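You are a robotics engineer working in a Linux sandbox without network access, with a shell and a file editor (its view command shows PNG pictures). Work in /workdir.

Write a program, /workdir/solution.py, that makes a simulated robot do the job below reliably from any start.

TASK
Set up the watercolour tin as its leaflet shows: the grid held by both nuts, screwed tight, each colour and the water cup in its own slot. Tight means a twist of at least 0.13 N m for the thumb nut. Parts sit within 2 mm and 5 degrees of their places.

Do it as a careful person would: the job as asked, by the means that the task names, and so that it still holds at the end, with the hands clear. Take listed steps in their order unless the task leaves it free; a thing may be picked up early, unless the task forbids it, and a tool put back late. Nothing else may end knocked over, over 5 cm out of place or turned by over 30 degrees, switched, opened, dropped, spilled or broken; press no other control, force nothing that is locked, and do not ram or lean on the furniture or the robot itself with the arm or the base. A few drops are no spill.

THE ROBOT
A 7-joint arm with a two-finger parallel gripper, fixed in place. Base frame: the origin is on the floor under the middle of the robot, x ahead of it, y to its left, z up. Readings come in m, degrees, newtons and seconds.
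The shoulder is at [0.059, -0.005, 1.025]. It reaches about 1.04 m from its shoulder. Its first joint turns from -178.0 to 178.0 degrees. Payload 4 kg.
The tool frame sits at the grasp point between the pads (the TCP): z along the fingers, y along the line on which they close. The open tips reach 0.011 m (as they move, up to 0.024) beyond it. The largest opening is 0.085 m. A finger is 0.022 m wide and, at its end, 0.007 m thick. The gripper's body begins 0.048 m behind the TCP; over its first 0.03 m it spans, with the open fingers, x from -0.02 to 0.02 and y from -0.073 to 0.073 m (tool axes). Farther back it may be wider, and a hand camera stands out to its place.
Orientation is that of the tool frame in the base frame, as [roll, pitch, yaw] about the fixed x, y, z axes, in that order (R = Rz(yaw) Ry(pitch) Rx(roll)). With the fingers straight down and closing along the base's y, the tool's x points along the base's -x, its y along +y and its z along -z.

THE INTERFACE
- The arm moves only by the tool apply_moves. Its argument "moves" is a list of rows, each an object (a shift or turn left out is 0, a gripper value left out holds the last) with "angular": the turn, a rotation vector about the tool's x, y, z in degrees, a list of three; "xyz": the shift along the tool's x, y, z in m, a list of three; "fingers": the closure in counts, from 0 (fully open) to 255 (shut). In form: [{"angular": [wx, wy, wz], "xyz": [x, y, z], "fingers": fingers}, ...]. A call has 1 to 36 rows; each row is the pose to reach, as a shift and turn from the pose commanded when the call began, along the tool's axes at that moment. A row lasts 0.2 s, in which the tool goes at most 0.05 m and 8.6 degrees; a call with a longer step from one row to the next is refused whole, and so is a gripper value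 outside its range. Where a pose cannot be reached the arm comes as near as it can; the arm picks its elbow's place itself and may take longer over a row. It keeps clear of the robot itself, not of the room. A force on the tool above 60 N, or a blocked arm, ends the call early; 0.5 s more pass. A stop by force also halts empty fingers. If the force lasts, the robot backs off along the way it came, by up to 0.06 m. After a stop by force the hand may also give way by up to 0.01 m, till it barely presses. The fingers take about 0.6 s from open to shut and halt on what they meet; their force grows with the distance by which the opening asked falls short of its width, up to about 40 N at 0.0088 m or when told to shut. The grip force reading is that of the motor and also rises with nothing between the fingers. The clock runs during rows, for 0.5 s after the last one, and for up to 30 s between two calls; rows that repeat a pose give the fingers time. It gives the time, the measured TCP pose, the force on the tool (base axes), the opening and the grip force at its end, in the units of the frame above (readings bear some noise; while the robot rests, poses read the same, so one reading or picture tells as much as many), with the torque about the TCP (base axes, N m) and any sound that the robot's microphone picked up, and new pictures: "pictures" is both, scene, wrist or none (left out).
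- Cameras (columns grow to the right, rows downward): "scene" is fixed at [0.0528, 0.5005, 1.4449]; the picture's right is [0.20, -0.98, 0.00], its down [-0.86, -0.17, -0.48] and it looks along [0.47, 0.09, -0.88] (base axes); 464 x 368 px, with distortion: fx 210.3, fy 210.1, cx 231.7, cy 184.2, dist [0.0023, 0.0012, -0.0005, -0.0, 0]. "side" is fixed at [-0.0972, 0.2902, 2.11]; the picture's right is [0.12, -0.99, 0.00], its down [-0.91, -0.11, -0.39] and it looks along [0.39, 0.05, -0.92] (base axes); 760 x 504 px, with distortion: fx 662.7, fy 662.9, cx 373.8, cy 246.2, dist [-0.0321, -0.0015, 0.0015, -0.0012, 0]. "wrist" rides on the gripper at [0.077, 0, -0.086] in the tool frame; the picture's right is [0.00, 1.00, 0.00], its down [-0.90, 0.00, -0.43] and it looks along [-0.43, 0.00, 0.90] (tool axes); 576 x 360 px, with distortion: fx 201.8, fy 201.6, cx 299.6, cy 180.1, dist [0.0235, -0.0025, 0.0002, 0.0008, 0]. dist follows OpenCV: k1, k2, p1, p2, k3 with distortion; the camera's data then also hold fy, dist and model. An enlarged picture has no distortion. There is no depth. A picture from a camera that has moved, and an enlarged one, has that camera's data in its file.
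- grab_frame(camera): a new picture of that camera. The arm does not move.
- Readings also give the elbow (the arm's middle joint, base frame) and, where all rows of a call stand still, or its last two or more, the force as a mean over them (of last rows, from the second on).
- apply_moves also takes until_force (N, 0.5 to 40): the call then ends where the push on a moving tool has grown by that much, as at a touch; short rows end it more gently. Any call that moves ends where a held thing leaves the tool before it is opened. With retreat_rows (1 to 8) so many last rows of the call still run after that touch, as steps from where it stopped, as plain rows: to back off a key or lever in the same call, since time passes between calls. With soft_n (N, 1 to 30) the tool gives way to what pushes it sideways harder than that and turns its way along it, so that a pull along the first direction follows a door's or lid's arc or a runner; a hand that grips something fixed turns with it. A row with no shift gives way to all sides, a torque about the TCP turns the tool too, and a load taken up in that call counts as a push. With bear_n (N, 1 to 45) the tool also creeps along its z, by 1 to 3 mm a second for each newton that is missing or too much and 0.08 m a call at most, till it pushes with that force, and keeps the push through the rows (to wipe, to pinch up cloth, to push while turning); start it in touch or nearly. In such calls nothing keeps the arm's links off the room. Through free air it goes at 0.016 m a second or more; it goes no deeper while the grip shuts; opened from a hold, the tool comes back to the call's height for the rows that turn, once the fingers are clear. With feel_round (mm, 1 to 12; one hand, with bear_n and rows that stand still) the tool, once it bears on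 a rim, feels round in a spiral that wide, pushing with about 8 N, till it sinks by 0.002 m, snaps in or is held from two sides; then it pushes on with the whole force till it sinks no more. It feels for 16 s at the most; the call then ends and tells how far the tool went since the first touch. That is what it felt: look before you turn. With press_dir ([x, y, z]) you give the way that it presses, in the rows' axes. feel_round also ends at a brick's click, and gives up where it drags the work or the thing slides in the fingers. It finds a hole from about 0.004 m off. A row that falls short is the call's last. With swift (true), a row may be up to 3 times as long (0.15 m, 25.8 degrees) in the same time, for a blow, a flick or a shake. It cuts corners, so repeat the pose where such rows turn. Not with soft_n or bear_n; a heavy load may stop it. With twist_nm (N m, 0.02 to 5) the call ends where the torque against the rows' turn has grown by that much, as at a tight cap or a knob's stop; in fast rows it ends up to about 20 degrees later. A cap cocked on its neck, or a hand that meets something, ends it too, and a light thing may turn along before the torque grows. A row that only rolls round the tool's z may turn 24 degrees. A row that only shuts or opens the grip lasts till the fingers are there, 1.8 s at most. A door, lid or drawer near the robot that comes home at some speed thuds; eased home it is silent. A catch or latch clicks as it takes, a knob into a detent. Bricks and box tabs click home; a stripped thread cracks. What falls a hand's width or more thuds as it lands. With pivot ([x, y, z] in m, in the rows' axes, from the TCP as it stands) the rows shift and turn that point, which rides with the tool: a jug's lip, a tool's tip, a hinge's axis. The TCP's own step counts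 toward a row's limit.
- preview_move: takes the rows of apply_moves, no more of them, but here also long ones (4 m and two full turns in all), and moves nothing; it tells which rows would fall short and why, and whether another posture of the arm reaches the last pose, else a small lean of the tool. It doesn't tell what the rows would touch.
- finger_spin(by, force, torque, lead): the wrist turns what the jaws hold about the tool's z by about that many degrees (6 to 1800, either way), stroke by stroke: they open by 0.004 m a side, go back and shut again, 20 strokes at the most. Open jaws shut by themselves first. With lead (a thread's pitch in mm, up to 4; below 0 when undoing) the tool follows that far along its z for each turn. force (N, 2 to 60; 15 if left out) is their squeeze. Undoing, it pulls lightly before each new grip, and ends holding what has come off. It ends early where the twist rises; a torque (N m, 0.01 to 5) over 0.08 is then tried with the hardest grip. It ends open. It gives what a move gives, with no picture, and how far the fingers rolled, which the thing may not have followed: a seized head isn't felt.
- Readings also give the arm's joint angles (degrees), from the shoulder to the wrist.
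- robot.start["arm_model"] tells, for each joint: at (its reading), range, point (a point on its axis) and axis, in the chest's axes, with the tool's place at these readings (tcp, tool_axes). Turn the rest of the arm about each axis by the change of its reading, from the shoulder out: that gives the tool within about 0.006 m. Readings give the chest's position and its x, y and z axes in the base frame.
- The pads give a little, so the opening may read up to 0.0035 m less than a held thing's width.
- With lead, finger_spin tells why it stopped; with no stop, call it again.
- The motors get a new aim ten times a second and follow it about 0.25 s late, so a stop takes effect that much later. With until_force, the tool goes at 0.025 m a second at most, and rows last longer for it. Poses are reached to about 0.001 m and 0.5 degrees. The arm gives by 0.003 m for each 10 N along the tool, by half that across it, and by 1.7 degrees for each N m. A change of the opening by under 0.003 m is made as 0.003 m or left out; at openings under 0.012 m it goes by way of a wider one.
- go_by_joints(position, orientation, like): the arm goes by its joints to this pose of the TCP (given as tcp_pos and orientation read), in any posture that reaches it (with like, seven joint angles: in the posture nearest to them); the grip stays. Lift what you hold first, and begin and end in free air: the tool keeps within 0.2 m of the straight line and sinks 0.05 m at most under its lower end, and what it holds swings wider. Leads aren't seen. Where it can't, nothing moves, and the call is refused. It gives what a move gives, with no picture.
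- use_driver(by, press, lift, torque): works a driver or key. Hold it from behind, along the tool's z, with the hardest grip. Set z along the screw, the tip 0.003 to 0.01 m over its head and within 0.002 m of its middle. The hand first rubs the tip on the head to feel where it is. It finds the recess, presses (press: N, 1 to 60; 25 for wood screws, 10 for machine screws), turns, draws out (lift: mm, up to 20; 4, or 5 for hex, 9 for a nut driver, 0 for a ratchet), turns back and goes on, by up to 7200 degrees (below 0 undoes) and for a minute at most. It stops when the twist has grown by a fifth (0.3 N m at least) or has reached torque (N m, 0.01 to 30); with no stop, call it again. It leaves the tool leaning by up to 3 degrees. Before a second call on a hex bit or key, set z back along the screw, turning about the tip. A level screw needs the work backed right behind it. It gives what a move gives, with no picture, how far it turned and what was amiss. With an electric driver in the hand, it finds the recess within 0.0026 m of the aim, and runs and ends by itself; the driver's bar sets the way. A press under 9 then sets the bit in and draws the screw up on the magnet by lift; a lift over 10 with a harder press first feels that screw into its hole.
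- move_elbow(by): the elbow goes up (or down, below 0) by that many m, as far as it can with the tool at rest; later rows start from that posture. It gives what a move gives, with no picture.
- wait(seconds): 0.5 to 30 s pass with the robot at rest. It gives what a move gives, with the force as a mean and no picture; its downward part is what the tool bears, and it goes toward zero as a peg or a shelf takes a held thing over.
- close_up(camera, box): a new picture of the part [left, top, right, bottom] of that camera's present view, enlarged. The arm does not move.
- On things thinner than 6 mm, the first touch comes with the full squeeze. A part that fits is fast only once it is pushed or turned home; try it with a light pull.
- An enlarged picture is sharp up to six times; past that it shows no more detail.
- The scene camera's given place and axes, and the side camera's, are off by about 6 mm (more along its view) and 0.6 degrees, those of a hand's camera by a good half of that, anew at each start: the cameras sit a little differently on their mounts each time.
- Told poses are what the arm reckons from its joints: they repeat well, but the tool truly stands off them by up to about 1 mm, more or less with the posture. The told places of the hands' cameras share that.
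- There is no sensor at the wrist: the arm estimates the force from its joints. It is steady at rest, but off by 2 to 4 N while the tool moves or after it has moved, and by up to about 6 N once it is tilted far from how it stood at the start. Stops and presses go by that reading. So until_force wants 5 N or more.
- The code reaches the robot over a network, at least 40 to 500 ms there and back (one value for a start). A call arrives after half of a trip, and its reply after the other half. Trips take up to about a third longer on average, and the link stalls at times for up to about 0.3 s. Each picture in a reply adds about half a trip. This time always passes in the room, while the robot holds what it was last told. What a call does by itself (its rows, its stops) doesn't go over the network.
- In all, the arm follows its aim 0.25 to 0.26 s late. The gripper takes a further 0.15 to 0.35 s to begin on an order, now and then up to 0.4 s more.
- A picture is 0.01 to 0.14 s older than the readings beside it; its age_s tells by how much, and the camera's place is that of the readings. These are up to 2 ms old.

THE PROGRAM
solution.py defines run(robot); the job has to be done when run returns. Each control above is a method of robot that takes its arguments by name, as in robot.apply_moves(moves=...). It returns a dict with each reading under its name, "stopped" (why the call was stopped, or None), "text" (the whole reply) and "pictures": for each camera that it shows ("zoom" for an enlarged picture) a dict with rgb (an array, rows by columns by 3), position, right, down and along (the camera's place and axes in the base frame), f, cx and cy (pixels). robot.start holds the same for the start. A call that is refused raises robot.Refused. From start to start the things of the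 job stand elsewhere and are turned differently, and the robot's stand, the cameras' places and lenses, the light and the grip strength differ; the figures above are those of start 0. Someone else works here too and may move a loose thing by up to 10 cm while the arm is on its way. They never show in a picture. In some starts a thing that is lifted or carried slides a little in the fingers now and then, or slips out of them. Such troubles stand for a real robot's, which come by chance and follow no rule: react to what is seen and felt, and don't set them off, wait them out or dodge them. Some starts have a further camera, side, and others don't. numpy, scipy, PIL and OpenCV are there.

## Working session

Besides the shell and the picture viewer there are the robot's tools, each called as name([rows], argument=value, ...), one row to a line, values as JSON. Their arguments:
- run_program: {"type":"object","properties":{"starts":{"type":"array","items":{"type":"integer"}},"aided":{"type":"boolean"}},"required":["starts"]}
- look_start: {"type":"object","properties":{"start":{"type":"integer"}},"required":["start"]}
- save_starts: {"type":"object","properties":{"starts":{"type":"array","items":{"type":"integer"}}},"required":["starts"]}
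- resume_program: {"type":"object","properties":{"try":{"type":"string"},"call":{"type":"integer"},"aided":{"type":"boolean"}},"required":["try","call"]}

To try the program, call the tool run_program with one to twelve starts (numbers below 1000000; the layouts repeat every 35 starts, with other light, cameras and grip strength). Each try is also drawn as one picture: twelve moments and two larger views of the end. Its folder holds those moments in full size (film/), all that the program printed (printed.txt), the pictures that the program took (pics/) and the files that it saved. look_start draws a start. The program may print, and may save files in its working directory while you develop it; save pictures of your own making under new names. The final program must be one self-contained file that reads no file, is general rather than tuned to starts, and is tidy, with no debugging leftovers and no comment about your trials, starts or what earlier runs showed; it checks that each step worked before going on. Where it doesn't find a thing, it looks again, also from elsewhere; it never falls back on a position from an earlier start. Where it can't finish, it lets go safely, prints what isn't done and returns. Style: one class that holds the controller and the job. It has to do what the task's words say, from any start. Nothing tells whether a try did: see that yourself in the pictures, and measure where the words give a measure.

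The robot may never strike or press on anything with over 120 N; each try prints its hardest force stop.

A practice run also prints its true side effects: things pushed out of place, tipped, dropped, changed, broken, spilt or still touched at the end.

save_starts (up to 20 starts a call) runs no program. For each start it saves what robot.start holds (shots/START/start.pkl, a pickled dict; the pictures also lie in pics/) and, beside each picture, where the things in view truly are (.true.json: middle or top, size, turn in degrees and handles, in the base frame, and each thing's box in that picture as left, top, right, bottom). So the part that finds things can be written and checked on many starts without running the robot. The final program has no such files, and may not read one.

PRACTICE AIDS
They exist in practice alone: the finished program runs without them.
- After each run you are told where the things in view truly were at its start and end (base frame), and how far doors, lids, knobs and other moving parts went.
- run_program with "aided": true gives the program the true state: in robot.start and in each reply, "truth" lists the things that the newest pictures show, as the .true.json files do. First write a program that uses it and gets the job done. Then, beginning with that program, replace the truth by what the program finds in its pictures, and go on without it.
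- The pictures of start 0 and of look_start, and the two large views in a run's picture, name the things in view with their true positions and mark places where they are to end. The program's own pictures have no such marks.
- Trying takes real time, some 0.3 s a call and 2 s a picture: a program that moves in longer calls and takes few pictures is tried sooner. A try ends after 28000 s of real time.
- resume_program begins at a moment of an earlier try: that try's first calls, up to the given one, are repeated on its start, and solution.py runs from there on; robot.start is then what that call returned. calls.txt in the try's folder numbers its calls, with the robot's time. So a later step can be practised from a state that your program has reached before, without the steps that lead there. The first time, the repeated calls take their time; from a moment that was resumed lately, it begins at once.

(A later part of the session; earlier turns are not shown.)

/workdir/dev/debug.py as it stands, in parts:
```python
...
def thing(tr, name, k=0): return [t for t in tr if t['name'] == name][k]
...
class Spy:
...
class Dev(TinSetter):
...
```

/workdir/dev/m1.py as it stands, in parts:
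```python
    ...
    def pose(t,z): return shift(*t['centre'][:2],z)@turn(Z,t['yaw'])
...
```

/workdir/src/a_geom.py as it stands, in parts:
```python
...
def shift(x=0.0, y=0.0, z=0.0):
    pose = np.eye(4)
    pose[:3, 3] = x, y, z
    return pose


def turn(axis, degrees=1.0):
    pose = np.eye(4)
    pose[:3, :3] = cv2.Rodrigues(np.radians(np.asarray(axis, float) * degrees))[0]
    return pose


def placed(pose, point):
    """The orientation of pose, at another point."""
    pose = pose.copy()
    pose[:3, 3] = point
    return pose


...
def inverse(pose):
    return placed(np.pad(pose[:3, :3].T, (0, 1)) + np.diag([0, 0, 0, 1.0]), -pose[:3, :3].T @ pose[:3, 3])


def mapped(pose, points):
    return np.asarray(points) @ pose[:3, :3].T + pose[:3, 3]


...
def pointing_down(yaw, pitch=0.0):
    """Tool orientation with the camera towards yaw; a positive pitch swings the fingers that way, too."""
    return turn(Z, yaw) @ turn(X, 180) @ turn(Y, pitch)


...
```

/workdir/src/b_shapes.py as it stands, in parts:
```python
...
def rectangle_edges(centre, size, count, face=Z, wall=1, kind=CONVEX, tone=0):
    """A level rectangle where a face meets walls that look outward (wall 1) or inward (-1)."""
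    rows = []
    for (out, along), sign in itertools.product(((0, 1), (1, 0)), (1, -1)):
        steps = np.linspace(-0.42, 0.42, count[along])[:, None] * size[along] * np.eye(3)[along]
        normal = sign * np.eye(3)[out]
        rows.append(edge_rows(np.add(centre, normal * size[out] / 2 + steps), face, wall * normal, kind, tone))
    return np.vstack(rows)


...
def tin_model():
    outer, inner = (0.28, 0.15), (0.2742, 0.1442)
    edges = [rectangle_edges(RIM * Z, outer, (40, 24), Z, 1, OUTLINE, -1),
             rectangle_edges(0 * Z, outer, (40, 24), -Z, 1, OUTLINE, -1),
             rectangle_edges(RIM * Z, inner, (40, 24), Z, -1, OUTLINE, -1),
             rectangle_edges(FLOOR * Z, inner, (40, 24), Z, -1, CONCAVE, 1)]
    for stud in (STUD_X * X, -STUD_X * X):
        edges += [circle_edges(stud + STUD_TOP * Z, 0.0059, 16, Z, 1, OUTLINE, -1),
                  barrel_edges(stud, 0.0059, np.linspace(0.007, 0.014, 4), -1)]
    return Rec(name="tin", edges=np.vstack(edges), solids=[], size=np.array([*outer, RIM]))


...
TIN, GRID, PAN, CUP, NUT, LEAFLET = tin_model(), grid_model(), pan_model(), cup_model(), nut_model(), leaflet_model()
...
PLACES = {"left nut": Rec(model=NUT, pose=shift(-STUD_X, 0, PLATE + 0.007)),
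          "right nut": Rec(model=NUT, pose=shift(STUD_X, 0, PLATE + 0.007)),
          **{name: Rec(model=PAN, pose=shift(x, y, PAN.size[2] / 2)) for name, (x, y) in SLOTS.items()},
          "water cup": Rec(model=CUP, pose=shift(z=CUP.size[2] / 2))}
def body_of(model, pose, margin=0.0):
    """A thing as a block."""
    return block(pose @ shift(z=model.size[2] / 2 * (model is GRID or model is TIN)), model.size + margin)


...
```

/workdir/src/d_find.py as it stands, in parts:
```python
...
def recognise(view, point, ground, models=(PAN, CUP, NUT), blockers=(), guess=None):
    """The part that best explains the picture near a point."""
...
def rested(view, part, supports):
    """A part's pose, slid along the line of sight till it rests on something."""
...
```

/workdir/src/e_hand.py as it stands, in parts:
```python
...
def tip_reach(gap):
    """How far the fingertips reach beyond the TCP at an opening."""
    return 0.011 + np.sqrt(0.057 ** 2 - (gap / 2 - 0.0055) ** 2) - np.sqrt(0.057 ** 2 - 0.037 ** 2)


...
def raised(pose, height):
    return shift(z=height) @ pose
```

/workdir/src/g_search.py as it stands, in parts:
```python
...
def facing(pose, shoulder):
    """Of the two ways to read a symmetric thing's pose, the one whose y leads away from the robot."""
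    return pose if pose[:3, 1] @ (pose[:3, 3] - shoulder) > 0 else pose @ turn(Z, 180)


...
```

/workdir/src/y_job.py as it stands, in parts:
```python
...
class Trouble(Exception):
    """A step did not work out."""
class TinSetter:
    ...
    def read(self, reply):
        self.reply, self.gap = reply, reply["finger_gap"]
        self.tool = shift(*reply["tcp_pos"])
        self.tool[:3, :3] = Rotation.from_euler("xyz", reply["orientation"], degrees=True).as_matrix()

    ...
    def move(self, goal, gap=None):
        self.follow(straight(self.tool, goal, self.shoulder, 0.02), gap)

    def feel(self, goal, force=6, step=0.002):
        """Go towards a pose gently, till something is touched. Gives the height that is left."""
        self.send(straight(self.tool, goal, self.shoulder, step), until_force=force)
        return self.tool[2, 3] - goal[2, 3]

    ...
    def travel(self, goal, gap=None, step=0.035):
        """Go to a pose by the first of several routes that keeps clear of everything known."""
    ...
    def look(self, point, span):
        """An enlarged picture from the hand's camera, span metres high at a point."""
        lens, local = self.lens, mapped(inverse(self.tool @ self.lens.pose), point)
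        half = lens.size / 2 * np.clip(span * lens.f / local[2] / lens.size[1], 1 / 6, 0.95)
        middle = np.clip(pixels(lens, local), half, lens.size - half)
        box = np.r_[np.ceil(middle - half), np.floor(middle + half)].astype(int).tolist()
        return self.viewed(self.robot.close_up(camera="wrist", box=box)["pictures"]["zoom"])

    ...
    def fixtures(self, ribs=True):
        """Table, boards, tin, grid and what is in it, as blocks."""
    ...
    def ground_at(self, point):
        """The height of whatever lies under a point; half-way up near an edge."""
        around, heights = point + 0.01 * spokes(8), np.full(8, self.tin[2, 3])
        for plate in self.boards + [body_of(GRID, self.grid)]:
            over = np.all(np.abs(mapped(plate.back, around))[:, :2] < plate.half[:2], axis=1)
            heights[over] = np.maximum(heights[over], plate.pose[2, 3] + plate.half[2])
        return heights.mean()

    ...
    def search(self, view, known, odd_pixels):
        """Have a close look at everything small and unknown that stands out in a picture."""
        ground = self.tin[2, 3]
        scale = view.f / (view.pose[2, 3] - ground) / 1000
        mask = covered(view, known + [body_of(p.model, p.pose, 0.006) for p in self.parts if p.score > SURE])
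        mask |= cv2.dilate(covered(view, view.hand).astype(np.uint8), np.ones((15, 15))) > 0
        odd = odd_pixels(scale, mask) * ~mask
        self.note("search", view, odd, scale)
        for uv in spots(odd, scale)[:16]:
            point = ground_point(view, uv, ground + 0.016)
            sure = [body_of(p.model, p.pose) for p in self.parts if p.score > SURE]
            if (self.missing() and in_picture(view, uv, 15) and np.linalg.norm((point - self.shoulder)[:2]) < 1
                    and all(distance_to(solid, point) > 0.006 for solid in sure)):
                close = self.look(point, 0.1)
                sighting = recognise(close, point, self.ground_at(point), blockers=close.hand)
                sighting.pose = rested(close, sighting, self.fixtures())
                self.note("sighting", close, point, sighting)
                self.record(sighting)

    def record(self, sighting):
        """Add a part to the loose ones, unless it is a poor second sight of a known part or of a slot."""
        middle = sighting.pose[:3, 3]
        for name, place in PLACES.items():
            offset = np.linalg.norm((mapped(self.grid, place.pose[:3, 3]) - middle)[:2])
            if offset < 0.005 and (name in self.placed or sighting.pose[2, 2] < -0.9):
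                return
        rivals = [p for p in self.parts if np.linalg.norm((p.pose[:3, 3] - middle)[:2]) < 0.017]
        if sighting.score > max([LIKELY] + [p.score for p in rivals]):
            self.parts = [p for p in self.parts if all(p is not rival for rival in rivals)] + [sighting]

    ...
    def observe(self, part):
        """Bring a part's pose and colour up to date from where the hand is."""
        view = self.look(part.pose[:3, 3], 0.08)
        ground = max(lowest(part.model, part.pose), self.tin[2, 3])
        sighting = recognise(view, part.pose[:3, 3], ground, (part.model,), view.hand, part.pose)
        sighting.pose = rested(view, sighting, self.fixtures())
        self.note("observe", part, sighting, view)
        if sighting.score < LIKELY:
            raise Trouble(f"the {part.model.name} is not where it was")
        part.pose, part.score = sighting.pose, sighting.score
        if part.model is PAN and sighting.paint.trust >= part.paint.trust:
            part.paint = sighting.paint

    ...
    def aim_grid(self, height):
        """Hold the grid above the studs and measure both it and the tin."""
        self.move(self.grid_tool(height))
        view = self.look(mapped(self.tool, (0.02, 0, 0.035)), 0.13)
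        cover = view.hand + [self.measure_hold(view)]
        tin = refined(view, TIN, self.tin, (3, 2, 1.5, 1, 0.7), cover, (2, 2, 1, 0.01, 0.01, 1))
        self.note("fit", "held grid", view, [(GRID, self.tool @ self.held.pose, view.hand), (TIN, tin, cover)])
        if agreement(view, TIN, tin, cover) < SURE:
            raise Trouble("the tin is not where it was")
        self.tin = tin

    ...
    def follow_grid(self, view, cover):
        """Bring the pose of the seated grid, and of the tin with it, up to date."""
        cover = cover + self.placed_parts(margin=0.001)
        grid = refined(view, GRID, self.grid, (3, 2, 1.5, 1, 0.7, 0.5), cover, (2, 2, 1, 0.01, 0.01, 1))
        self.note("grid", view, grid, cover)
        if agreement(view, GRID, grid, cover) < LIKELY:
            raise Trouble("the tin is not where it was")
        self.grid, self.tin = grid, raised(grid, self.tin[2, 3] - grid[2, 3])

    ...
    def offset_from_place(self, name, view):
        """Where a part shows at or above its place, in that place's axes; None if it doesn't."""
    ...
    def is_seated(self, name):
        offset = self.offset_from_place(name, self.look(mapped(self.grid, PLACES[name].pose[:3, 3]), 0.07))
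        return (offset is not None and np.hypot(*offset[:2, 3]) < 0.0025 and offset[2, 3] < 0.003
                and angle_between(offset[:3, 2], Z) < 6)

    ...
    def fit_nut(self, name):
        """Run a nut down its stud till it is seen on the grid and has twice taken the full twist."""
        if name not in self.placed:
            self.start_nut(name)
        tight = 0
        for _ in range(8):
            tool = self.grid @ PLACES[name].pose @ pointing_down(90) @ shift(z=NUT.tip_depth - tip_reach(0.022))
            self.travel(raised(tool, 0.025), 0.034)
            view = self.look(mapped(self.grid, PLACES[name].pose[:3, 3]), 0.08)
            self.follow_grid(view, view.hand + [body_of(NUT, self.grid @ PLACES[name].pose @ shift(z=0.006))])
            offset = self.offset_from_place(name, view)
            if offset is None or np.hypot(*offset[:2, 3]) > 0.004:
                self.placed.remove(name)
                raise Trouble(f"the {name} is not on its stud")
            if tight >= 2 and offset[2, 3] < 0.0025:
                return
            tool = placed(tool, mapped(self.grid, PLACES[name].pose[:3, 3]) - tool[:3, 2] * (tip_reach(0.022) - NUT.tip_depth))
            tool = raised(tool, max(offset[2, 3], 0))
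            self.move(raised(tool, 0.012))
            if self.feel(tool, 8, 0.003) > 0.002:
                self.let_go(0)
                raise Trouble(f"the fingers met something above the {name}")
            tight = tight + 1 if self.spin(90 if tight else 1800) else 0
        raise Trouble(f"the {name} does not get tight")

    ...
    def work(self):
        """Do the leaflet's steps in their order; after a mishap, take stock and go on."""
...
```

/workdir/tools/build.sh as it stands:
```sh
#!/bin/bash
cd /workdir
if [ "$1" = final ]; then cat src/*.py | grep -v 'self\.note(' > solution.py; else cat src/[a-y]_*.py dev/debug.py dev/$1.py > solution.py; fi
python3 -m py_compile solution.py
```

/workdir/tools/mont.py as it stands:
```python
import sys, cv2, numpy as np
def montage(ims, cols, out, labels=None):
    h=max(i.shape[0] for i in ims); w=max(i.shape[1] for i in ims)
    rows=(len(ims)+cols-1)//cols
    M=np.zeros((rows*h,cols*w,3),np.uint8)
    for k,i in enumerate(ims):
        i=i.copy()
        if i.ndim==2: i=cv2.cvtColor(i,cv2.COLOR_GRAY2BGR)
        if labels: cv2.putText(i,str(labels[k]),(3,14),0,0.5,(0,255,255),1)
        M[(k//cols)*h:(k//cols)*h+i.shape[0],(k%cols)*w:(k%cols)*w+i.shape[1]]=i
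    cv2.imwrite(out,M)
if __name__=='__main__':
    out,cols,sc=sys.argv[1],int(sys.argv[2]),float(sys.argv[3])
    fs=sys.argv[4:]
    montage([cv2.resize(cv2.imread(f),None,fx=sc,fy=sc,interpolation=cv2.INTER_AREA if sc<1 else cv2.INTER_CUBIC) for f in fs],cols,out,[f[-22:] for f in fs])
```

View /workdir/view/m1.png

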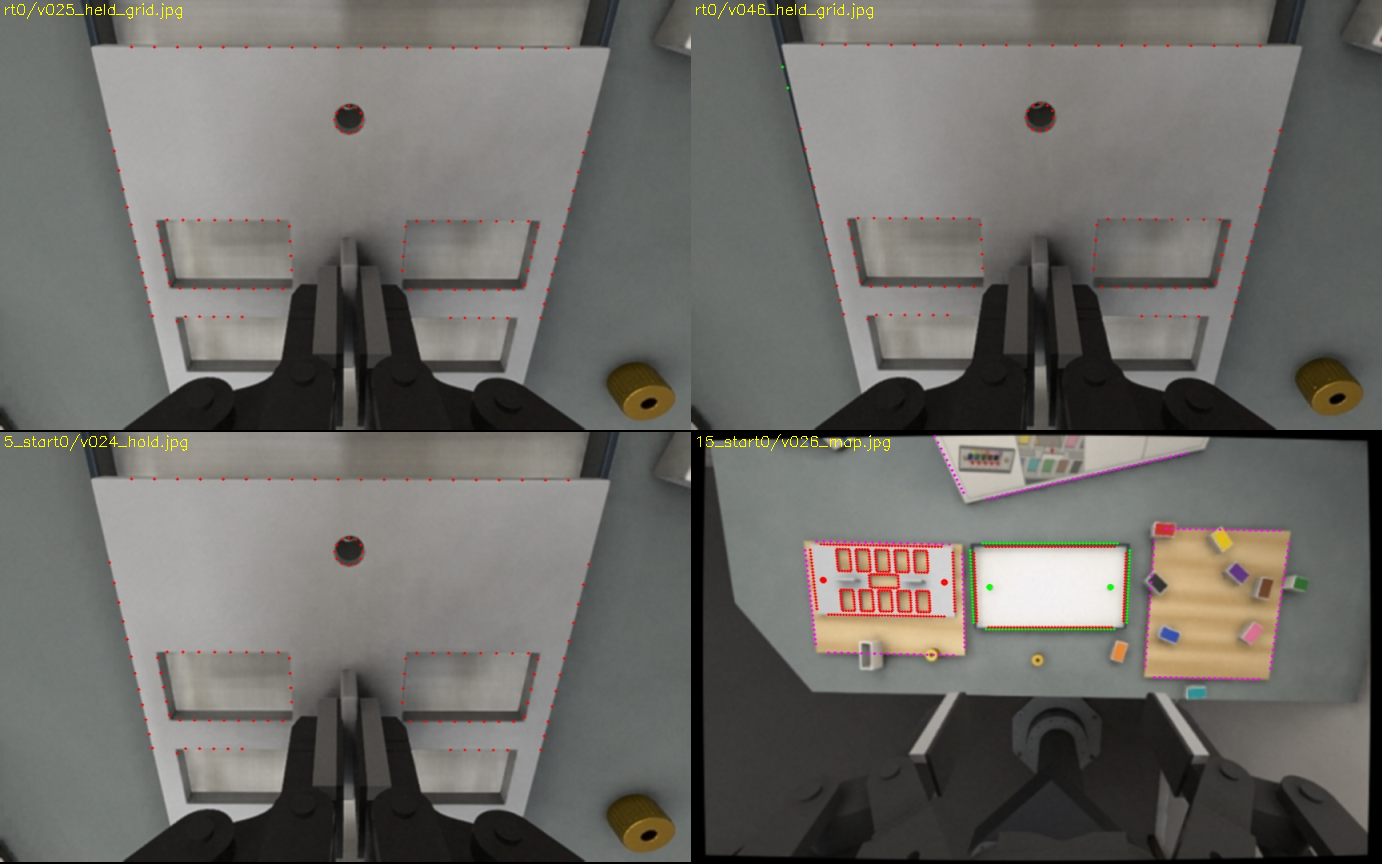

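```bash
cd /workdir; python3 - <<'E'
p='src/b_shapes.py'; s=open(p).read()
s=s.replace("steps = np.linspace(-0.42, 0.42, count[along])[:, None] * size[along] * np.eye(3)[along]",
 "extent = max(0.42 * size[along], size[along] / 2 - 0.005)\n        steps = np.linspace(-extent, extent, count[along])[:, None] * np.eye(3)[along]")
s=s.replace("(40, 24)","(60, 32)")
open(p,'w').write(s)
p='src/y_job.py'; s=open(p).read()
s=s.replace("view = self.look(mapped(self.tool, (0.02, 0, 0.035)), 0.13)","view = self.look(mapped(self.tool, (0.04, 0, 0.035)), 0.15)")
open(p,'w').write(s)
E
tools/build.sh m3
```

```text
(no output)
```

run_program(starts=[0], aided=true)

```text
start 0: the program ran to its end; ended at 1131 s after 471 calls; force stops 0; side effects: none; picture: runs/016_start0/film.png
truly, at the start (base frame, m): studio paint tin middle [0.43, 0.496, 0.749], turned -44.0 degrees; pan grid middle [0.223, 0.709, 0.76], turned -45.0 degrees; water cup middle [0.111, 0.634, 0.763], turned 41.0 degrees; yellow paint pan middle [0.697, 0.349, 0.757], turned 175.0 degrees; orange paint pan middle [0.442, 0.323, 0.748], turned -59.0 degrees; red paint pan middle [0.636, 0.429, 0.757], turned 42.0 degrees; pink paint pan middle [0.636, 0.184, 0.757], turned 102.0 degrees; purple paint pan middle [0.682, 0.285, 0.757], turned 7.0 degrees; blue paint pan middle [0.526, 0.286, 0.757], turned -156.0 degrees; teal paint pan middle [0.495, 0.162, 0.748], turned -130.0 degrees; green paint pan middle [0.752, 0.194, 0.753], turned -142.0 degrees; brown paint pan middle [0.7, 0.232, 0.757], turned -53.0 degrees; black paint pan middle [0.569, 0.37, 0.757], turned -176.0 degrees; thumb nut middle [0.189, 0.558, 0.756], turned 82.0 degrees; thumb nut middle [0.321, 0.416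, 0.747], turned -171.0 degrees; pan board middle [0.624, 0.262, 0.744], turned -45.0 degrees
truly, at the end (base frame, m): studio paint tin middle [0.432, 0.492, 0.749], turned -44.0 degrees; pan grid middle [0.432, 0.492, 0.755], turned -44.0 degrees; water cup middle [0.432, 0.492, 0.758], turned -44.0 degrees; yellow paint pan middle [0.407, 0.565, 0.752], turned -44.0 degrees; orange paint pan middle [0.431, 0.541, 0.752], turned -44.0 degrees; red paint pan middle [0.457, 0.517, 0.752], turned 136.0 degrees; pink paint pan middle [0.48, 0.494, 0.752], turned 136.0 degrees; purple paint pan middle [0.506, 0.47, 0.752], turned -43.0 degrees; blue paint pan middle [0.359, 0.514, 0.752], turned 136.0 degrees; teal paint pan middle [0.383, 0.491, 0.752], turned -44.0 degrees; green paint pan middle [0.408, 0.467, 0.752], turned 136.0 degrees; brown paint pan middle [0.433, 0.444, 0.752], turned -44.0 degrees; black paint pan middle [0.458, 0.42, 0.752], turned 137.0 degrees; thumb nut middle [0.51, 0.418, 0.757], turned 56.0 degrees; thumb nut middle [0.354, 0.567, 0.757], turned 136.0 degrees; pan board middle [0.624, 0.262, 0.744], turned -45.0 degrees
Setback at the water cup: not seated: red pan.
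Setback at the red pan: the red pan does not sit in its slot.
Setback at the red pan: the pan slipped out of the fingers.
Setback at the red pan: the red pan does not sit in its slot.
The tin is set up.
sim 1126 s, real 1478 s, cpu 80 s
```

```bash
cd /workdir; cut -c1-170 runs/016_start0/log.txt | grep -v -e sighting -e search | sed -n 3,62p; grep -e ' placed' -e trouble runs/016_start0/log.txt | tail -48 | cut -c1-120
```

```text
38 73s fit grid [0.96] v023
41 79s pinch grid final cost 2 open 0.018 gap 0.0040 f 37 lean/roll [0. 0. 0.] -118.0 err [-0.    0.18 -0.74 -0.17  0.19  0.07]
45 85s hold score 0.91 pos [-57.13  -0.14  33.92] change [ 0.49 -0.14 -0.16] [-0.14  0.05 -0.01] v024
45 85s fit held grid [0.88, 0.95] v025
47 87s hold score 0.98 pos [-57.09  -0.07  33.94] change [0.04 0.07 0.02] [0.09 0.09 0.  ] v026
47 87s fit held grid [0.95, 0.85] v027
48 89s error [ 0.23 -0.01 13.7   0.04 -0.24  0.17] F [1.0, 0.5, 0.2] 
49 91s error [-0.23 -0.11 -0.6  -0.06  0.06  0.07] F [-0.8, -2.2, 2.9] 
53 99s fit seated grid [0.81, 0.94] v028
53 99s pose grid in tin [ 0.01 -0.16  3.43  0.02 -0.28  0.09]
53 99s grid score 0.79 434 change [ 0.18 -0.4  -0.81 -0.   -0.    0.06] v029
53 99s done grid
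55 102s observe nut score 0.96 tilt 0 moved [ 0.08  0.19 -0.26] low 740.0  v030
58 109s pinch nut final cost 0 open 0.036 gap 0.0204 f 17 lean/roll [0. 0. 0.] 18.0 err [ 0.35 -0.09  0.63  0.21 -0.1  -0.03]
62 114s hold score 0.98 pos [-1.13  0.   21.04] change [-0.82  0.    0.79] [-0.32  0.55 -0.  ] v031
62 114s grid score 0.69 53 change [ 0.24 -0.23 -0.21  0.   -0.   -0.03] v032
63 116s error [ 0.02  0.5   8.81  0.61 -0.4  14.7 ] F [0.9, -0.4, 1.0] 
64 118s error [-0.26  0.23  6.01  0.61 -0.4  14.8 ] F [0.3, -2.2, 5.8] 
65 175s spin ['fingers rolled: 720.0', 'strokes: 6'] None
69 180s grid score 0.83 42 change [ 0.64 -0.14 -0.08 -0.   -0.    0.13] v033
69 180s placed left nut score 0.96 [-0.37  0.49  4.04 -1.14 -0.24 -0.56] v034
72 245s spin ['fingers rolled: 880.0', 'strokes: 6'] None
76 253s grid score 0.81 43 change [ 0.89  0.02  0.28  0.   -0.    0.07] v035
76 253s placed left nut score 0.96 [-0.54  0.51  1.64 -1.1  -0.04  0.39] v036
79 317s spin ['fingers rolled: 585.0', 'strokes: 7', 'stopped: the twist at the wrist rose to the torque asked for'] the twist at the wrist rose to the torque asked for
83 322s grid score 0.84 42 change [ 0.98  0.06 -0.14  0.   -0.   -0.04] v037
83 322s placed left nut score 0.97 [-0.71  0.46  0.19 -1.21 -0.1  -0.37] v038
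86 337s spin ['fingers rolled: 18.0', 'strokes: 2', 'stopped: the twist at the wrist rose to the torque asked for'] the twist at the wrist rose to the torque asked for
90 342s grid score 0.81 42 change [ 0.63  0.04  0.08  0.   -0.    0.08] v039
90 342s placed left nut score 0.96 [-0.72  0.45  0.08 -1.05 -0.29 -0.17] v040
90 342s done left nut
92 345s observe nut score 0.96 tilt 1 moved [-2.66 -0.26  0.26] low 745.7  v041
95 352s pinch nut final cost 0 open 0.036 gap 0.0216 f 22 lean/roll [-0. -1.  0.] -34.0 err [ 0.69 -0.   -0.86 -0.05  0.25 -0.22]
99 358s hold score 1.00 pos [ 0.18  0.05 19.89] change [ 0.97  0.05 -1.85] [ 0.22 -0.98  0.08] v042
99 358s grid score 0.75 49 change [-0.32 -0.08 -0.02  0.    0.   -0.  ] v043
100 360s error [-0.33  0.08 10.14 -1.04  0.56 44.22] F [0.3, -2.2, -0.1] 
101 362s error [-0.29  0.33  5.44 -0.9   0.61 44.22] F [-0.7, -1.9, 0.8] stopped
102 411s spin ['fingers rolled: 720.0', 'strokes: 5'] None
106 419s grid score 0.81 43 change [ 0.29 -0.16  0.45 -0.   -0.   -0.  ] v044
106 419s placed right nut score 0.98 [-0.33 -0.5   3.25 -0.65  0.7   0.8 ] v045
109 485s spin ['fingers rolled: 910.0', 'strokes: 6'] None
114 495s grid score 0.82 43 change [ 0.54 -0.38  0.19 -0.   -0.   -0.16] v046
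114 495s placed right nut score 0.96 [-0.31 -0.27  0.96 -0.79  0.55  0.55] v047
117 549s spin ['fingers rolled: 512.0', 'strokes: 6', 'stopped: the twist at the wrist rose to the torque asked for'] the twist at the wrist rose to the torque asked for
121 557s grid score 0.79 45 change [ 0.4  -0.3  -0.23 -0.    0.   -0.03] v048
121 557s placed right nut score 0.95 [-0.35  0.03 -0.14 -0.33  0.51  0.54] v049
124 572s spin ['fingers rolled: 2.0', 'strokes: 2', 'stopped: the twist at the wrist rose to the torque asked for'] the twist at the wrist rose to the torque asked for
128 576s grid score 0.82 43 change [ 0.45  0.2   0.04 -0.   -0.   -0.03] v050
128 576s placed right nut score 0.96 [-0.35 -0.29 -0.45 -0.71  0.3   0.24] v051
128 576s done right nut
130 580s observe pan score 0.98 tilt 1 moved [-0.54  0.33 -0.71] low 747.9 [0.66 0.56 0.2 ] v052
133 586s pinch pan transfer cost 90 open 0.050 gap 0.0360 f 22 lean/roll [-1. -5.  0.] -34.0 err [ 0.39  0.32 -0.24  0.29 -0.1   0.1 ]
139 597s set_down pan tilt 0 low 747.7
141 601s observe pan score 0.93 tilt 0 moved [-0.17  1.21  0.18] low 748.2 [0.73 0.63 0.17] v053
144 608s pinch pan final cost 0 open 0.036 gap 0.0220 f 24 lean/roll [-0.  0.  0.] -90.0 err [ 0.35  0.17 -0.06 -0.07  0.13 -0.02]
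148 615s hold score 0.84 pos [-0.01 -0.17 24.06] change [ 0.39 -0.17 -0.37] [-0.05 -0.2  -0.02] v054
148 615s grid score 0.77 86 change [ 0.48 -0.5  -0.67  0.   -0.   -0.01] v055
149 617s error [ 0.1   0.76  9.89  0.06  0.25 -0.14] F [-0.5, -0.2, -1.8] 
150 619s error [-0.32 -0.48  1.09 -0.24 -0.15  0.36] F [0.2, 1.2, 0.2] 
153 622s placed yellow pan score 0.96 [ 0.    1.04  2.26  1.46 -0.6   0.36] v056
106 419s placed right nut score 0.98 [-0.33 -0.5   3.25 -0.65  0.7   0.8 ] v045
114 495s placed right nut score 0.96 [-0.31 -0.27  0.96 -0.79  0.55  0.55] v047
121 557s placed right nut score 0.95 [-0.35  0.03 -0.14 -0.33  0.51  0.54] v049
128 576s placed right nut score 0.96 [-0.35 -0.29 -0.45 -0.71  0.3   0.24] v051
153 622s placed yellow pan score 0.96 [ 0.    1.04  2.26  1.46 -0.6   0.36] v056
167 644s placed orange pan score 0.92 [-0.26  0.6   1.58  1.05 -0.98  0.13] v060
192 690s placed red pan score 0.96 [-0.1   1.25  2.1   1.29 -0.6   0.14] v065
206 714s placed pink pan score 0.96 [-0.52  0.7   1.76  0.96 -0.13 -0.15] v069
220 737s placed purple pan score 0.95 [-0.03  1.17  1.72  0.98 -0.36  0.43] v073
234 760s placed blue pan score 0.95 [-0.09  0.78  1.21  1.34  0.06 -0.09] v077
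248 786s placed teal pan score 0.96 [ 0.23  0.71  1.48  1.12 -0.63  0.14] v081
273 832s placed green pan score 0.94 [ 0.23  0.76  1.46  0.86 -0.09 -0.03] v086
287 855s placed brown pan score 0.96 [ 0.25  0.74  1.4   1.15 -0.5  -0.13] v090
301 878s placed black pan score 0.95 [ 0.24  0.43  0.63  0.99 -0.19  0.44] v094
315 903s placed water cup score 0.99 [ 0.15 -0.1   0.13  0.04  0.02  0.05] v098
319 909s placed left nut score 0.93 [-0.95  0.44  0.69 -0.82 -0.37  0.35] v100
320 909s placed right nut score 0.97 [ 0.69  0.11  0.64 -0.16 -0.13  0.46] v101
321 909s placed yellow pan score 0.94 [-0.69  0.13  0.85  0.08  0.28 -0.04] v102
322 909s placed orange pan score 0.93 [-0.38 -0.39  1.67 -1.03  0.45  0.42] v103
323 909s placed red pan score 0.91 [-0.16 -0.42  3.11 -2.72 -0.38 -0.09] v104
324 909s placed pink pan score 0.92 [-0.1  -0.43  2.03 -1.23 -0.85 -0.37] v105
325 909s placed purple pan score 0.93 [ 0.7   0.36  1.59 -0.19  0.16  0.49] v106
326 909s placed blue pan score 0.94 [-0.68 -0.21  0.72 -0.65  0.22  0.43] v107
327 909s placed teal pan score 0.94 [-0.3   0.32  1.97  1.55  0.54 -0.31] v108
328 909s placed green pan score 0.95 [-0.03 -0.17  2.67  1.96 -0.28 -0.26] v109
329 909s placed brown pan score 0.93 [ 0.25 -0.11  0.73 -0.74 -0.47 -0.06] v110
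330 909s placed black pan score 0.96 [ 1.1   0.01  0.92 -0.57 -0.47  0.33] v111
331 909s placed water cup score 0.99 [ 0.46 -0.18  1.17 -0.29  0.04  0.22] v112
331 909s trouble !!! water cup not seated: red pan | None
364 968s placed red pan score 0.93 [-0.06  1.01  3.04  0.71  0.4   0.49] v127
364 968s trouble !!! red pan the red pan does not sit in its slot | None
387 1010s trouble !!! red pan the pan slipped out of the fingers | stopped in row 3: the held thing left the tool; the c
420 1064s placed red pan score 0.88 [0.68 0.95 3.25 1.07 0.31 0.44] v152
420 1064s trouble !!! red pan the red pan does not sit in its slot | None
455 1121s placed red pan score 0.92 [0.6  1.46 2.67 0.75 0.02 0.33] v167
459 1126s placed left nut score 0.93 [-1.09 -0.09 -0.25 -0.85 -0.56 -0.06] v169
460 1126s placed right nut score 0.97 [ 0.1  -0.36 -0.09 -0.35 -0.    0.64] v170
461 1126s placed yellow pan score 0.94 [-0.79 -0.57  0.12  0.07 -0.18 -0.  ] v171
462 1126s placed orange pan score 0.91 [-0.63 -0.93  0.53 -0.78 -0.18  0.29] v172
463 1126s placed red pan score 0.92 [-0.04 -0.34  0.99 -1.51 -0.03  0.31] v173
464 1126s placed pink pan score 0.91 [-0.42 -0.75  0.38 -1.1  -0.15 -0.35] v174
465 1126s placed purple pan score 0.94 [ 0.4  -0.05  0.28  0.12  0.01  0.61] v175
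466 1126s placed blue pan score 0.95 [-0.75 -0.57 -0.01  0.21 -0.36  0.17] v176
467 1126s placed teal pan score 0.94 [-0.54 -0.29  0.63  0.79 -0.4  -0.1 ] v177
468 1126s placed green pan score 0.94 [-0.36 -0.56  1.82  2.62 -0.16 -0.17] v178
469 1126s placed brown pan score 0.93 [-0.22 -0.46  0.06 -0.17  0.31  0.09] v179
470 1126s placed black pan score 0.95 [ 0.49 -0.23  0.48  0.38 -0.07  0.72] v180
471 1126s placed water cup score 0.99 [ 0.24 -0.61  0.01  0.04 -0.39  0.26] v181
```

View /workdir/runs/016_start0/film.png

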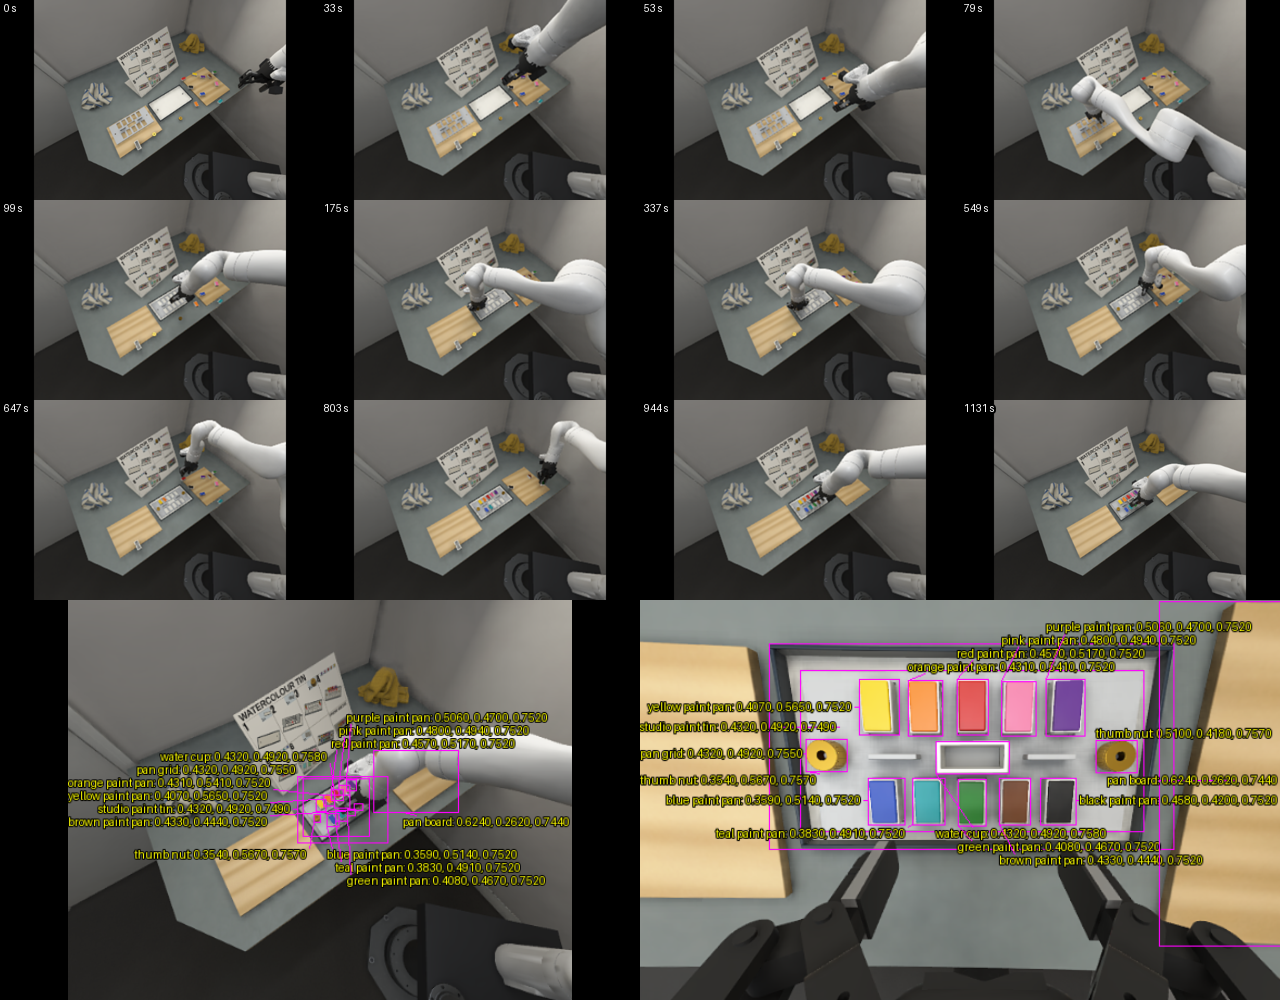

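```bash
cd /workdir; grep -E '^(64|150|385|386|387) ' runs/016_start0/moves.txt | cut -c1-520; grep -E '^(38[0-7]) ' runs/016_start0/log.txt | cut -c1-200; grep ' error' runs/016_start0/log.txt | tail -28 | cut -c1-100 | paste - - ; grep ' hold' runs/016_start0/log.txt | tail -14 | cut -c1-120;  grep ' grid score' runs/016_start0/log.txt | tail -18 | cut -c1-120
```

```text
64 apply_moves 4 [-0.5  -0.02  6.81]  {'until_force': 6} | t 117.6 [0.3522, 0.5708, 0.7832] [-180.0, 0.0, 46.4] F [0.3, -2.2, 5.8] T [-0.03, 0.11, 0.04] gap 0.0204 17.6 q [ 64  59   3  58  -3  62 -15]  []
150 apply_moves 5 [-0.8  -0.16  8.38]  {'until_force': 6} | t 618.8 [0.4068, 0.5627, 0.7767] [179.9, -0.1, 46.6] F [0.2, 1.2, 0.2] T [-0.11, -0.05, -0.01] gap 0.022 23.4 q [ 56  63  -6  51   7  66 -15]  []
385 apply_moves 8 [ 0.61 -0.07 30.33]  {'until_force': 8} | t 1007.6 [0.4592, 0.5198, 0.7819] [-179.5, 4.0, 46.9] F [0.0, -0.9, 0.2] T [0.13, -0.04, -0.02] gap 0.0264 0.0 q [50 66 -7 45  5 74 -8]  []
386 apply_moves 3 [0. 0. 0.] 208 {} | t 1009.3 [0.4588, 0.5197, 0.783] [-179.4, 3.9, 46.9] F [-0.6, 0.3, 3.3] T [0.2, -0.07, -0.11] gap 0.022 22.0 q [50 65 -7 45  5 73 -8]  []
387 apply_moves 5 [ -3.4   -0.52 -49.88]  {} | t 1010.3 [0.4594, 0.5195, 0.7983] [-179.5, 3.9, 46.9] F [-0.9, -1.0, 0.9] T [0.23, -0.2, -0.09] gap 0.0156 0.0 q [50 64 -7 45  5 75 -8] stopped in row 3: the held thing left the tool; the commanded pose is now the measured one ['stopped in row 3: the held thing left the tool; the commanded pose is now the measured one']
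380 999s search 13 v135
381 999s sighting pan score 0.89 tilt 5 [455.58 516.79 757.08] [0.88 0.39 0.39] v136
383 1003s observe pan score 0.86 tilt 4 moved [1.6  0.96 0.31] low 747.6 [0.68 0.21 0.2 ] v137
386 1009s pinch pan final cost 60 open 0.027 gap 0.0220 f 22 lean/roll [-3.  3.  0.] -6.0 err [ 0.75 -0.27 -1.35  0.32  0.08 -0.09]
387 1010s trouble !!! red pan the pan slipped out of the fingers | stopped in row 3: the held thing left the tool; the commanded pose is now the measured one
163 639s error [ 0.07  0.15 10.52 -0.01  0.04 -0.12] F [0.8, 0.4, -0.2] 	164 641s error [-0.29 -0.05  1.42 -0.01  0.04 -0.12] F [0.9, 0.4, 2.0] 
188 685s error [-0.12  0.37 10.3  -0.01 -0.24 -0.03] F [-0.6, -0.3, 1.4] 	189 687s error [-0.11  0.24  1.5  -0.31  0.06 -0.03] F [-0.9, 0.0, -0.8] 
202 709s error [0.4  0.74 9.53 0.28 0.03 0.04] F [-0.4, -0.9, -0.5] 	203 710s error [-0.41  0.04  2.03 -0.42 -0.07  0.04] F [0.0, -0.5, -0.2] 
216 732s error [-0.33 -0.62  9.96 -0.24  0.18 -0.23] F [0.2, -1.3, 0.3] 	217 734s error [-0.26  0.18  1.06  0.15 -0.12 -0.33] F [-1.3, -0.7, -0.2] 
230 756s error [-0.38 -0.19  9.5   0.13  0.1  -0.03] F [-0.9, -1.6, 0.0] 	231 757s error [-0.1  -0.09  0.9   0.03  0.1  -0.03] F [-2.7, -1.4, -0.2] 
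244 781s error [0.34 0.56 9.86 0.17 0.13 0.28] F [-0.4, -0.8, 0.3] 	245 782s error [-0.1  -0.47  1.16  0.07  0.13  0.28] F [-1.4, -0.8, 1.0] 
269 827s error [-0.   -0.2   9.93 -0.14 -0.09 -0.09] F [0.4, 0.4, 1.2] 	270 828s error [-0.35  0.02  1.63 -0.14 -0.09 -0.09] F [-0.8, -1.5, 1.4] 
283 850s error [-0.12  0.21  9.65 -0.13  0.04  0.02] F [-0.5, -1.5, 0.5] 	284 852s error [ 0.3  -0.09  1.05 -0.13  0.04  0.02] F [-1.6, -1.5, 2.4] 
297 873s error [ 0.05 -0.3   9.86 -0.12 -0.13 -0.15] F [-0.3, -0.1, 1.1] 	298 875s error [-0.04 -0.72  0.66 -0.12  0.07  0.25] F [-0.5, -1.7, 0.6] 
311 898s error [ 0.03 -0.48  9.15  0.04 -0.37 -0.43] F [-0.6, -1.3, 0.6] 	312 899s error [-0.09  0.18  2.05 -0.36 -0.07  0.07] F [-0.3, -1.1, 1.3] 
360 963s error [ 0.52 -0.39  9.76 -0.32 -0.1  -0.18] F [-1.2, -1.0, 1.1] 	361 964s error [ 0.16  0.24  1.76 -0.22 -0.2  -0.17] F [-0.7, -0.7, 2.1] 
416 1059s error [ 0.45 -0.36 10.7   0.25  0.03  0.09] F [0.4, 0.9, 0.1] 	417 1060s error [ 0.38 -0.03  2.12  0.06 -0.37  0.12] F [-0.4, -0.8, 3.3] 
447 1111s error [-0.07  0.16  9.8  -0.07 -0.23  0.15] F [-0.2, -0.3, -0.4] 	448 1113s error [ 0.05  1.    3.6  -0.07 -0.13  0.15] F [-1.4, -0.5, 2.1] 
451 1116s error [-0.59 -0.1  10.68  0.23  0.23  0.02] F [-1.5, -0.3, -0.2] 	452 1118s error [ 0.46  0.37  1.29 -0.07 -0.27  0.05] F [0.6, 0.3, 3.5] 
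201 707s hold score 0.86 pos [ 0.2   0.11 24.42] change [ 0.11  0.11 -0.38] [-0.47  0.26 -0.4 ] v067
215 730s hold score 0.85 pos [-0.68 -0.16 24.27] change [-0.2  -0.16  0.13] [-0.03 -0.02 -0.11] v071
229 754s hold score 0.85 pos [-0.88 -0.17 24.68] change [-0.38 -0.17 -0.3 ] [0.1  0.17 0.23] v075
243 779s hold score 0.88 pos [-0.37 -0.19 25.22] change [-0.56 -0.19  0.86] [0.23 0.19 0.16] v079
268 825s hold score 0.86 pos [-0.47 -0.11 24.35] change [-0.34 -0.11 -0.11] [-0.38  0.08  0.66] v084
282 848s hold score 0.87 pos [-0.31  0.15 23.98] change [-0.45  0.15 -0.27] [-0.16 -0.11 -0.55] v088
296 871s hold score 0.86 pos [-0.34 -0.13 24.56] change [-0.24 -0.13 -0.19] [-0.23  0.16  0.17] v092
310 896s hold score 0.94 pos [ 0.22 -0.04 26.7 ] change [ 0.88 -0.04 -2.39] [-0.16 -0.45  0.04] v096
357 959s hold score 0.84 pos [-1.53 -0.15 29.28] change [-1.17 -0.15  4.59] [0.39 2.94 0.11] v123
359 961s hold score 0.87 pos [-1.87 -0.23 29.87] change [-0.33 -0.08  0.58] [ 0.02 -0.3   0.22] v125
413 1055s hold score 0.82 pos [-0.86 -0.41 28.79] change [-1.12 -0.41  4.47] [1.93 2.7  0.36] v148
415 1057s hold score 0.88 pos [-1.33 -0.47 29.87] change [-0.47 -0.06  1.08] [0.41 0.7  0.2 ] v150
446 1109s hold score 0.86 pos [-1.16 -0.09 28.1 ] change [-0.54 -0.09  3.4 ] [0.16 2.23 0.03] v163
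450 1114s hold score 0.87 pos [-1.97 -0.12 29.93] change [-0.81 -0.03  1.83] [-0.62  1.11  0.24] v165
162 638s grid score 0.79 90 change [ 0.07  0.21  0.04 -0.   -0.    0.06] v059
187 683s grid score 0.80 79 change [-0.25 -0.03 -0.44 -0.   -0.   -0.09] v064
201 707s grid score 0.79 69 change [-0.22  0.    0.11  0.   -0.    0.03] v068
215 730s grid score 0.76 67 change [ 0.16 -0.09 -0.18  0.   -0.    0.09] v072
229 754s grid score 0.79 67 change [ 0.    0.29  0.86 -0.   -0.   -0.15] v076
243 779s grid score 0.83 77 change [-0.08  0.08 -0.4   0.   -0.   -0.04] v080
268 825s grid score 0.85 66 change [-0.21 -0.16  0.   -0.   -0.    0.08] v085
282 848s grid score 0.83 73 change [-0.12  0.08  0.64  0.   -0.    0.1 ] v089
296 871s grid score 0.85 34 change [-0.2   0.3  -0.09  0.    0.    0.04] v093
310 896s grid score 0.74 35 change [-0.64  0.36 -0.42 -0.   -0.    0.02] v097
317 907s grid score 0.78 169 change [ 0.39 -0.56 -1.31  0.   -0.   -0.13] v099
357 959s grid score 0.90 42 change [ 0.56 -1.72  0.33  0.    0.    0.06] v124
359 961s grid score 0.75 61 change [ 0.09 -0.12 -0.86  0.   -0.    0.03] v126
413 1055s grid score 0.75 54 change [ 0.06 -1.71  0.12  0.    0.    0.09] v149
415 1057s grid score 0.86 45 change [ 0.17 -0.17 -0.36  0.    0.   -0.04] v151
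446 1109s grid score 0.89 41 change [ 0.36 -1.9   0.23  0.    0.    0.17] v164
450 1114s grid score 0.78 71 change [-0.04  0.15  0.09  0.    0.   -0.13] v166
457 1124s grid score 0.71 196 change [ 0.87  1.18  0.99 -0.   -0.   -0.02] v168
```

```bash
cd /workdir; python3 tools/mont.py view/m1.png 2 0.9 runs/016_start0/v065_placed.jpg runs/016_start0/v104_placed.jpg runs/016_start0/v092_hold.jpg runs/016_start0/v093_follow.jpg
```

```text
(no output)
```

View /workdir/view/m1.png

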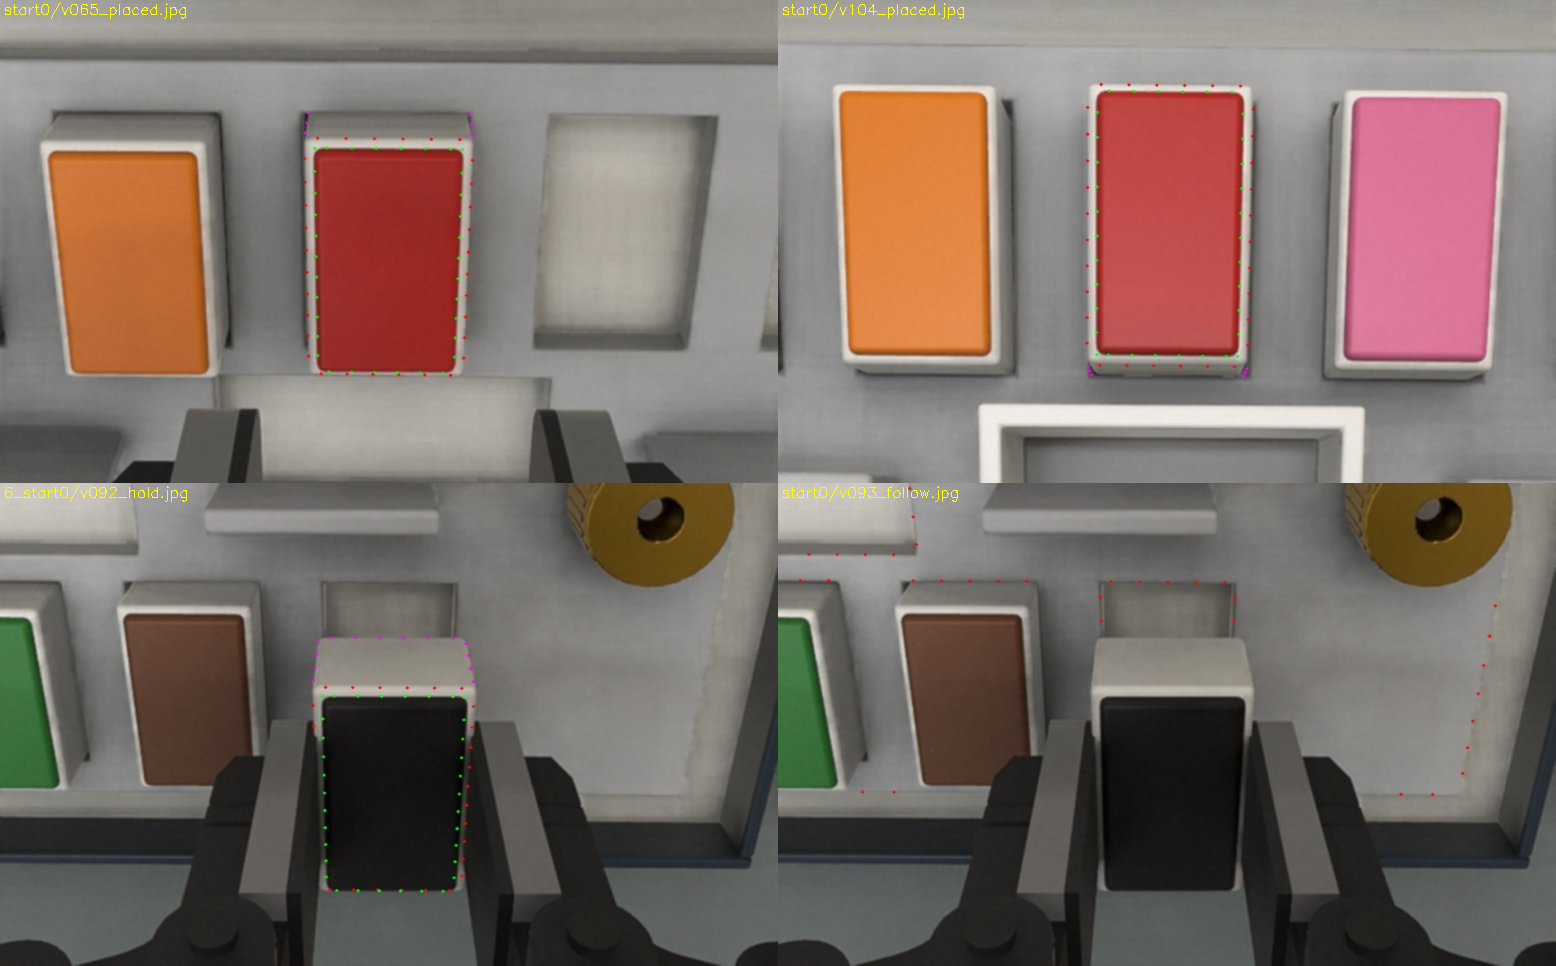

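```bash
cd /workdir; python3 - <<'E'
p='src/y_job.py'; s=open(p).read()
s=s.replace('''                sighting = recognise(close, point, self.ground_at(point), blockers=close.hand)
                sighting.pose = rested(close, sighting, self.fixtures())
''','''                sighting = self.sight(close, point, self.ground_at(point))
''')
s=s.replace('''        sighting = recognise(view, part.pose[:3, 3], ground, (part.model,), view.hand, part.pose)
        sighting.pose = rested(view, sighting, self.fixtures())
''','''        sighting = self.sight(view, part.pose[:3, 3], ground, (part.model,), part.pose)
''')
s=s.replace('''    def record(self, sighting):''','''    def sight(self, view, point, ground, models=(PAN, CUP, NUT), guess=None):
        """The part that shows near a point. Outside the tin, what it lies on tells how far away it is."""
        sighting = recognise(view, point, ground, models, view.hand, guess)
        if np.any(np.abs(mapped(inverse(self.tin), sighting.pose[:3, 3]))[:2] > TIN.size[:2] / 2):
            sighting.pose = rested(view, sighting, self.fixtures())
        return sighting

    def record(self, sighting):''')
s=s.replace("np.hypot(*offset[:2, 3]) < 0.0025 and offset[2, 3] < 0.003","np.hypot(*offset[:2, 3]) < 0.003 and offset[2, 3] < 0.0048")
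s=s.replace("self.grid, (3, 2, 1.5, 1, 0.7, 0.5), cover","self.grid, (4, 3, 2, 1.5, 1, 0.7, 0.5), cover")
old=s[s.index("            tool = self.grid @ PLACES[name].pose @ pointing_down(90) @ shift(z=NUT"):s.index("            self.move(raised(tool, 0.012))\n            if self.feel(tool, 8, 0.003)")]
new='''            self.travel(raised(self.grid @ place @ grip, 0.025), 0.034)
            view = self.look(mapped(self.grid, place[:3, 3]), 0.08)
            self.follow_grid(view, view.hand + [body_of(NUT, raised(self.grid @ place, 0.006))])
            offset = self.offset_from_place(name, view)
            if offset is None or np.hypot(*offset[:2, 3]) > 0.004:
                self.placed.remove(name)
                raise Trouble(f"the {name} is not on its stud")
            if tight >= 2 and offset[2, 3] < 0.0025:
                return
            tool = self.grid @ place @ shift(*offset[:2, 3], max(offset[2, 3], 0)) @ grip
'''
s=s.replace(old,new)
s=s.replace("        tight = 0\n        for _ in range(8):","        place, tight = PLACES[name].pose, 0\n        grip = pointing_down(90) @ shift(z=NUT.tip_depth - tip_reach(NUT.size[0]))\n        for _ in range(8):")
open(p,'w').write(s)
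E
cat > dev/m3.py <<'E'
def run(robot):
    t0 = time.time(); j = Dev(Spy(robot)); j.work()
    tr = robot.grab_frame(camera='wrist').get('truth') or []
    out = ''
    if any('tin' in t['name'] and 'leaf' not in t['name'] for t in tr):
        t = thing(tr, 'studio paint tin'); T = inverse(facing(shift(*t['centre'][:2], 0.744) @ turn(Z, t['yaw']), j.shoulder)); E = []
        for t in tr:
            n = t['name'].replace(' paint', ''); p = mapped(T, t['centre'])
            if n == 'thumb nut': n = 'left nut' if p[0] < 0 else 'right nut'
            if n in PLACES: E.append(np.linalg.norm(p - PLACES[n].pose[:3, 3]) * 1000)
        out = '%d parts, worst %.1f mm' % (len(E), max(E, default=-1))
    print(out, '| sim %.0f s, real %.0f s, cpu %.0f s' % (j.reply['time_s'], time.time() - t0, time.process_time()))
E
tools/build.sh m3
```

```text
(no output)
```

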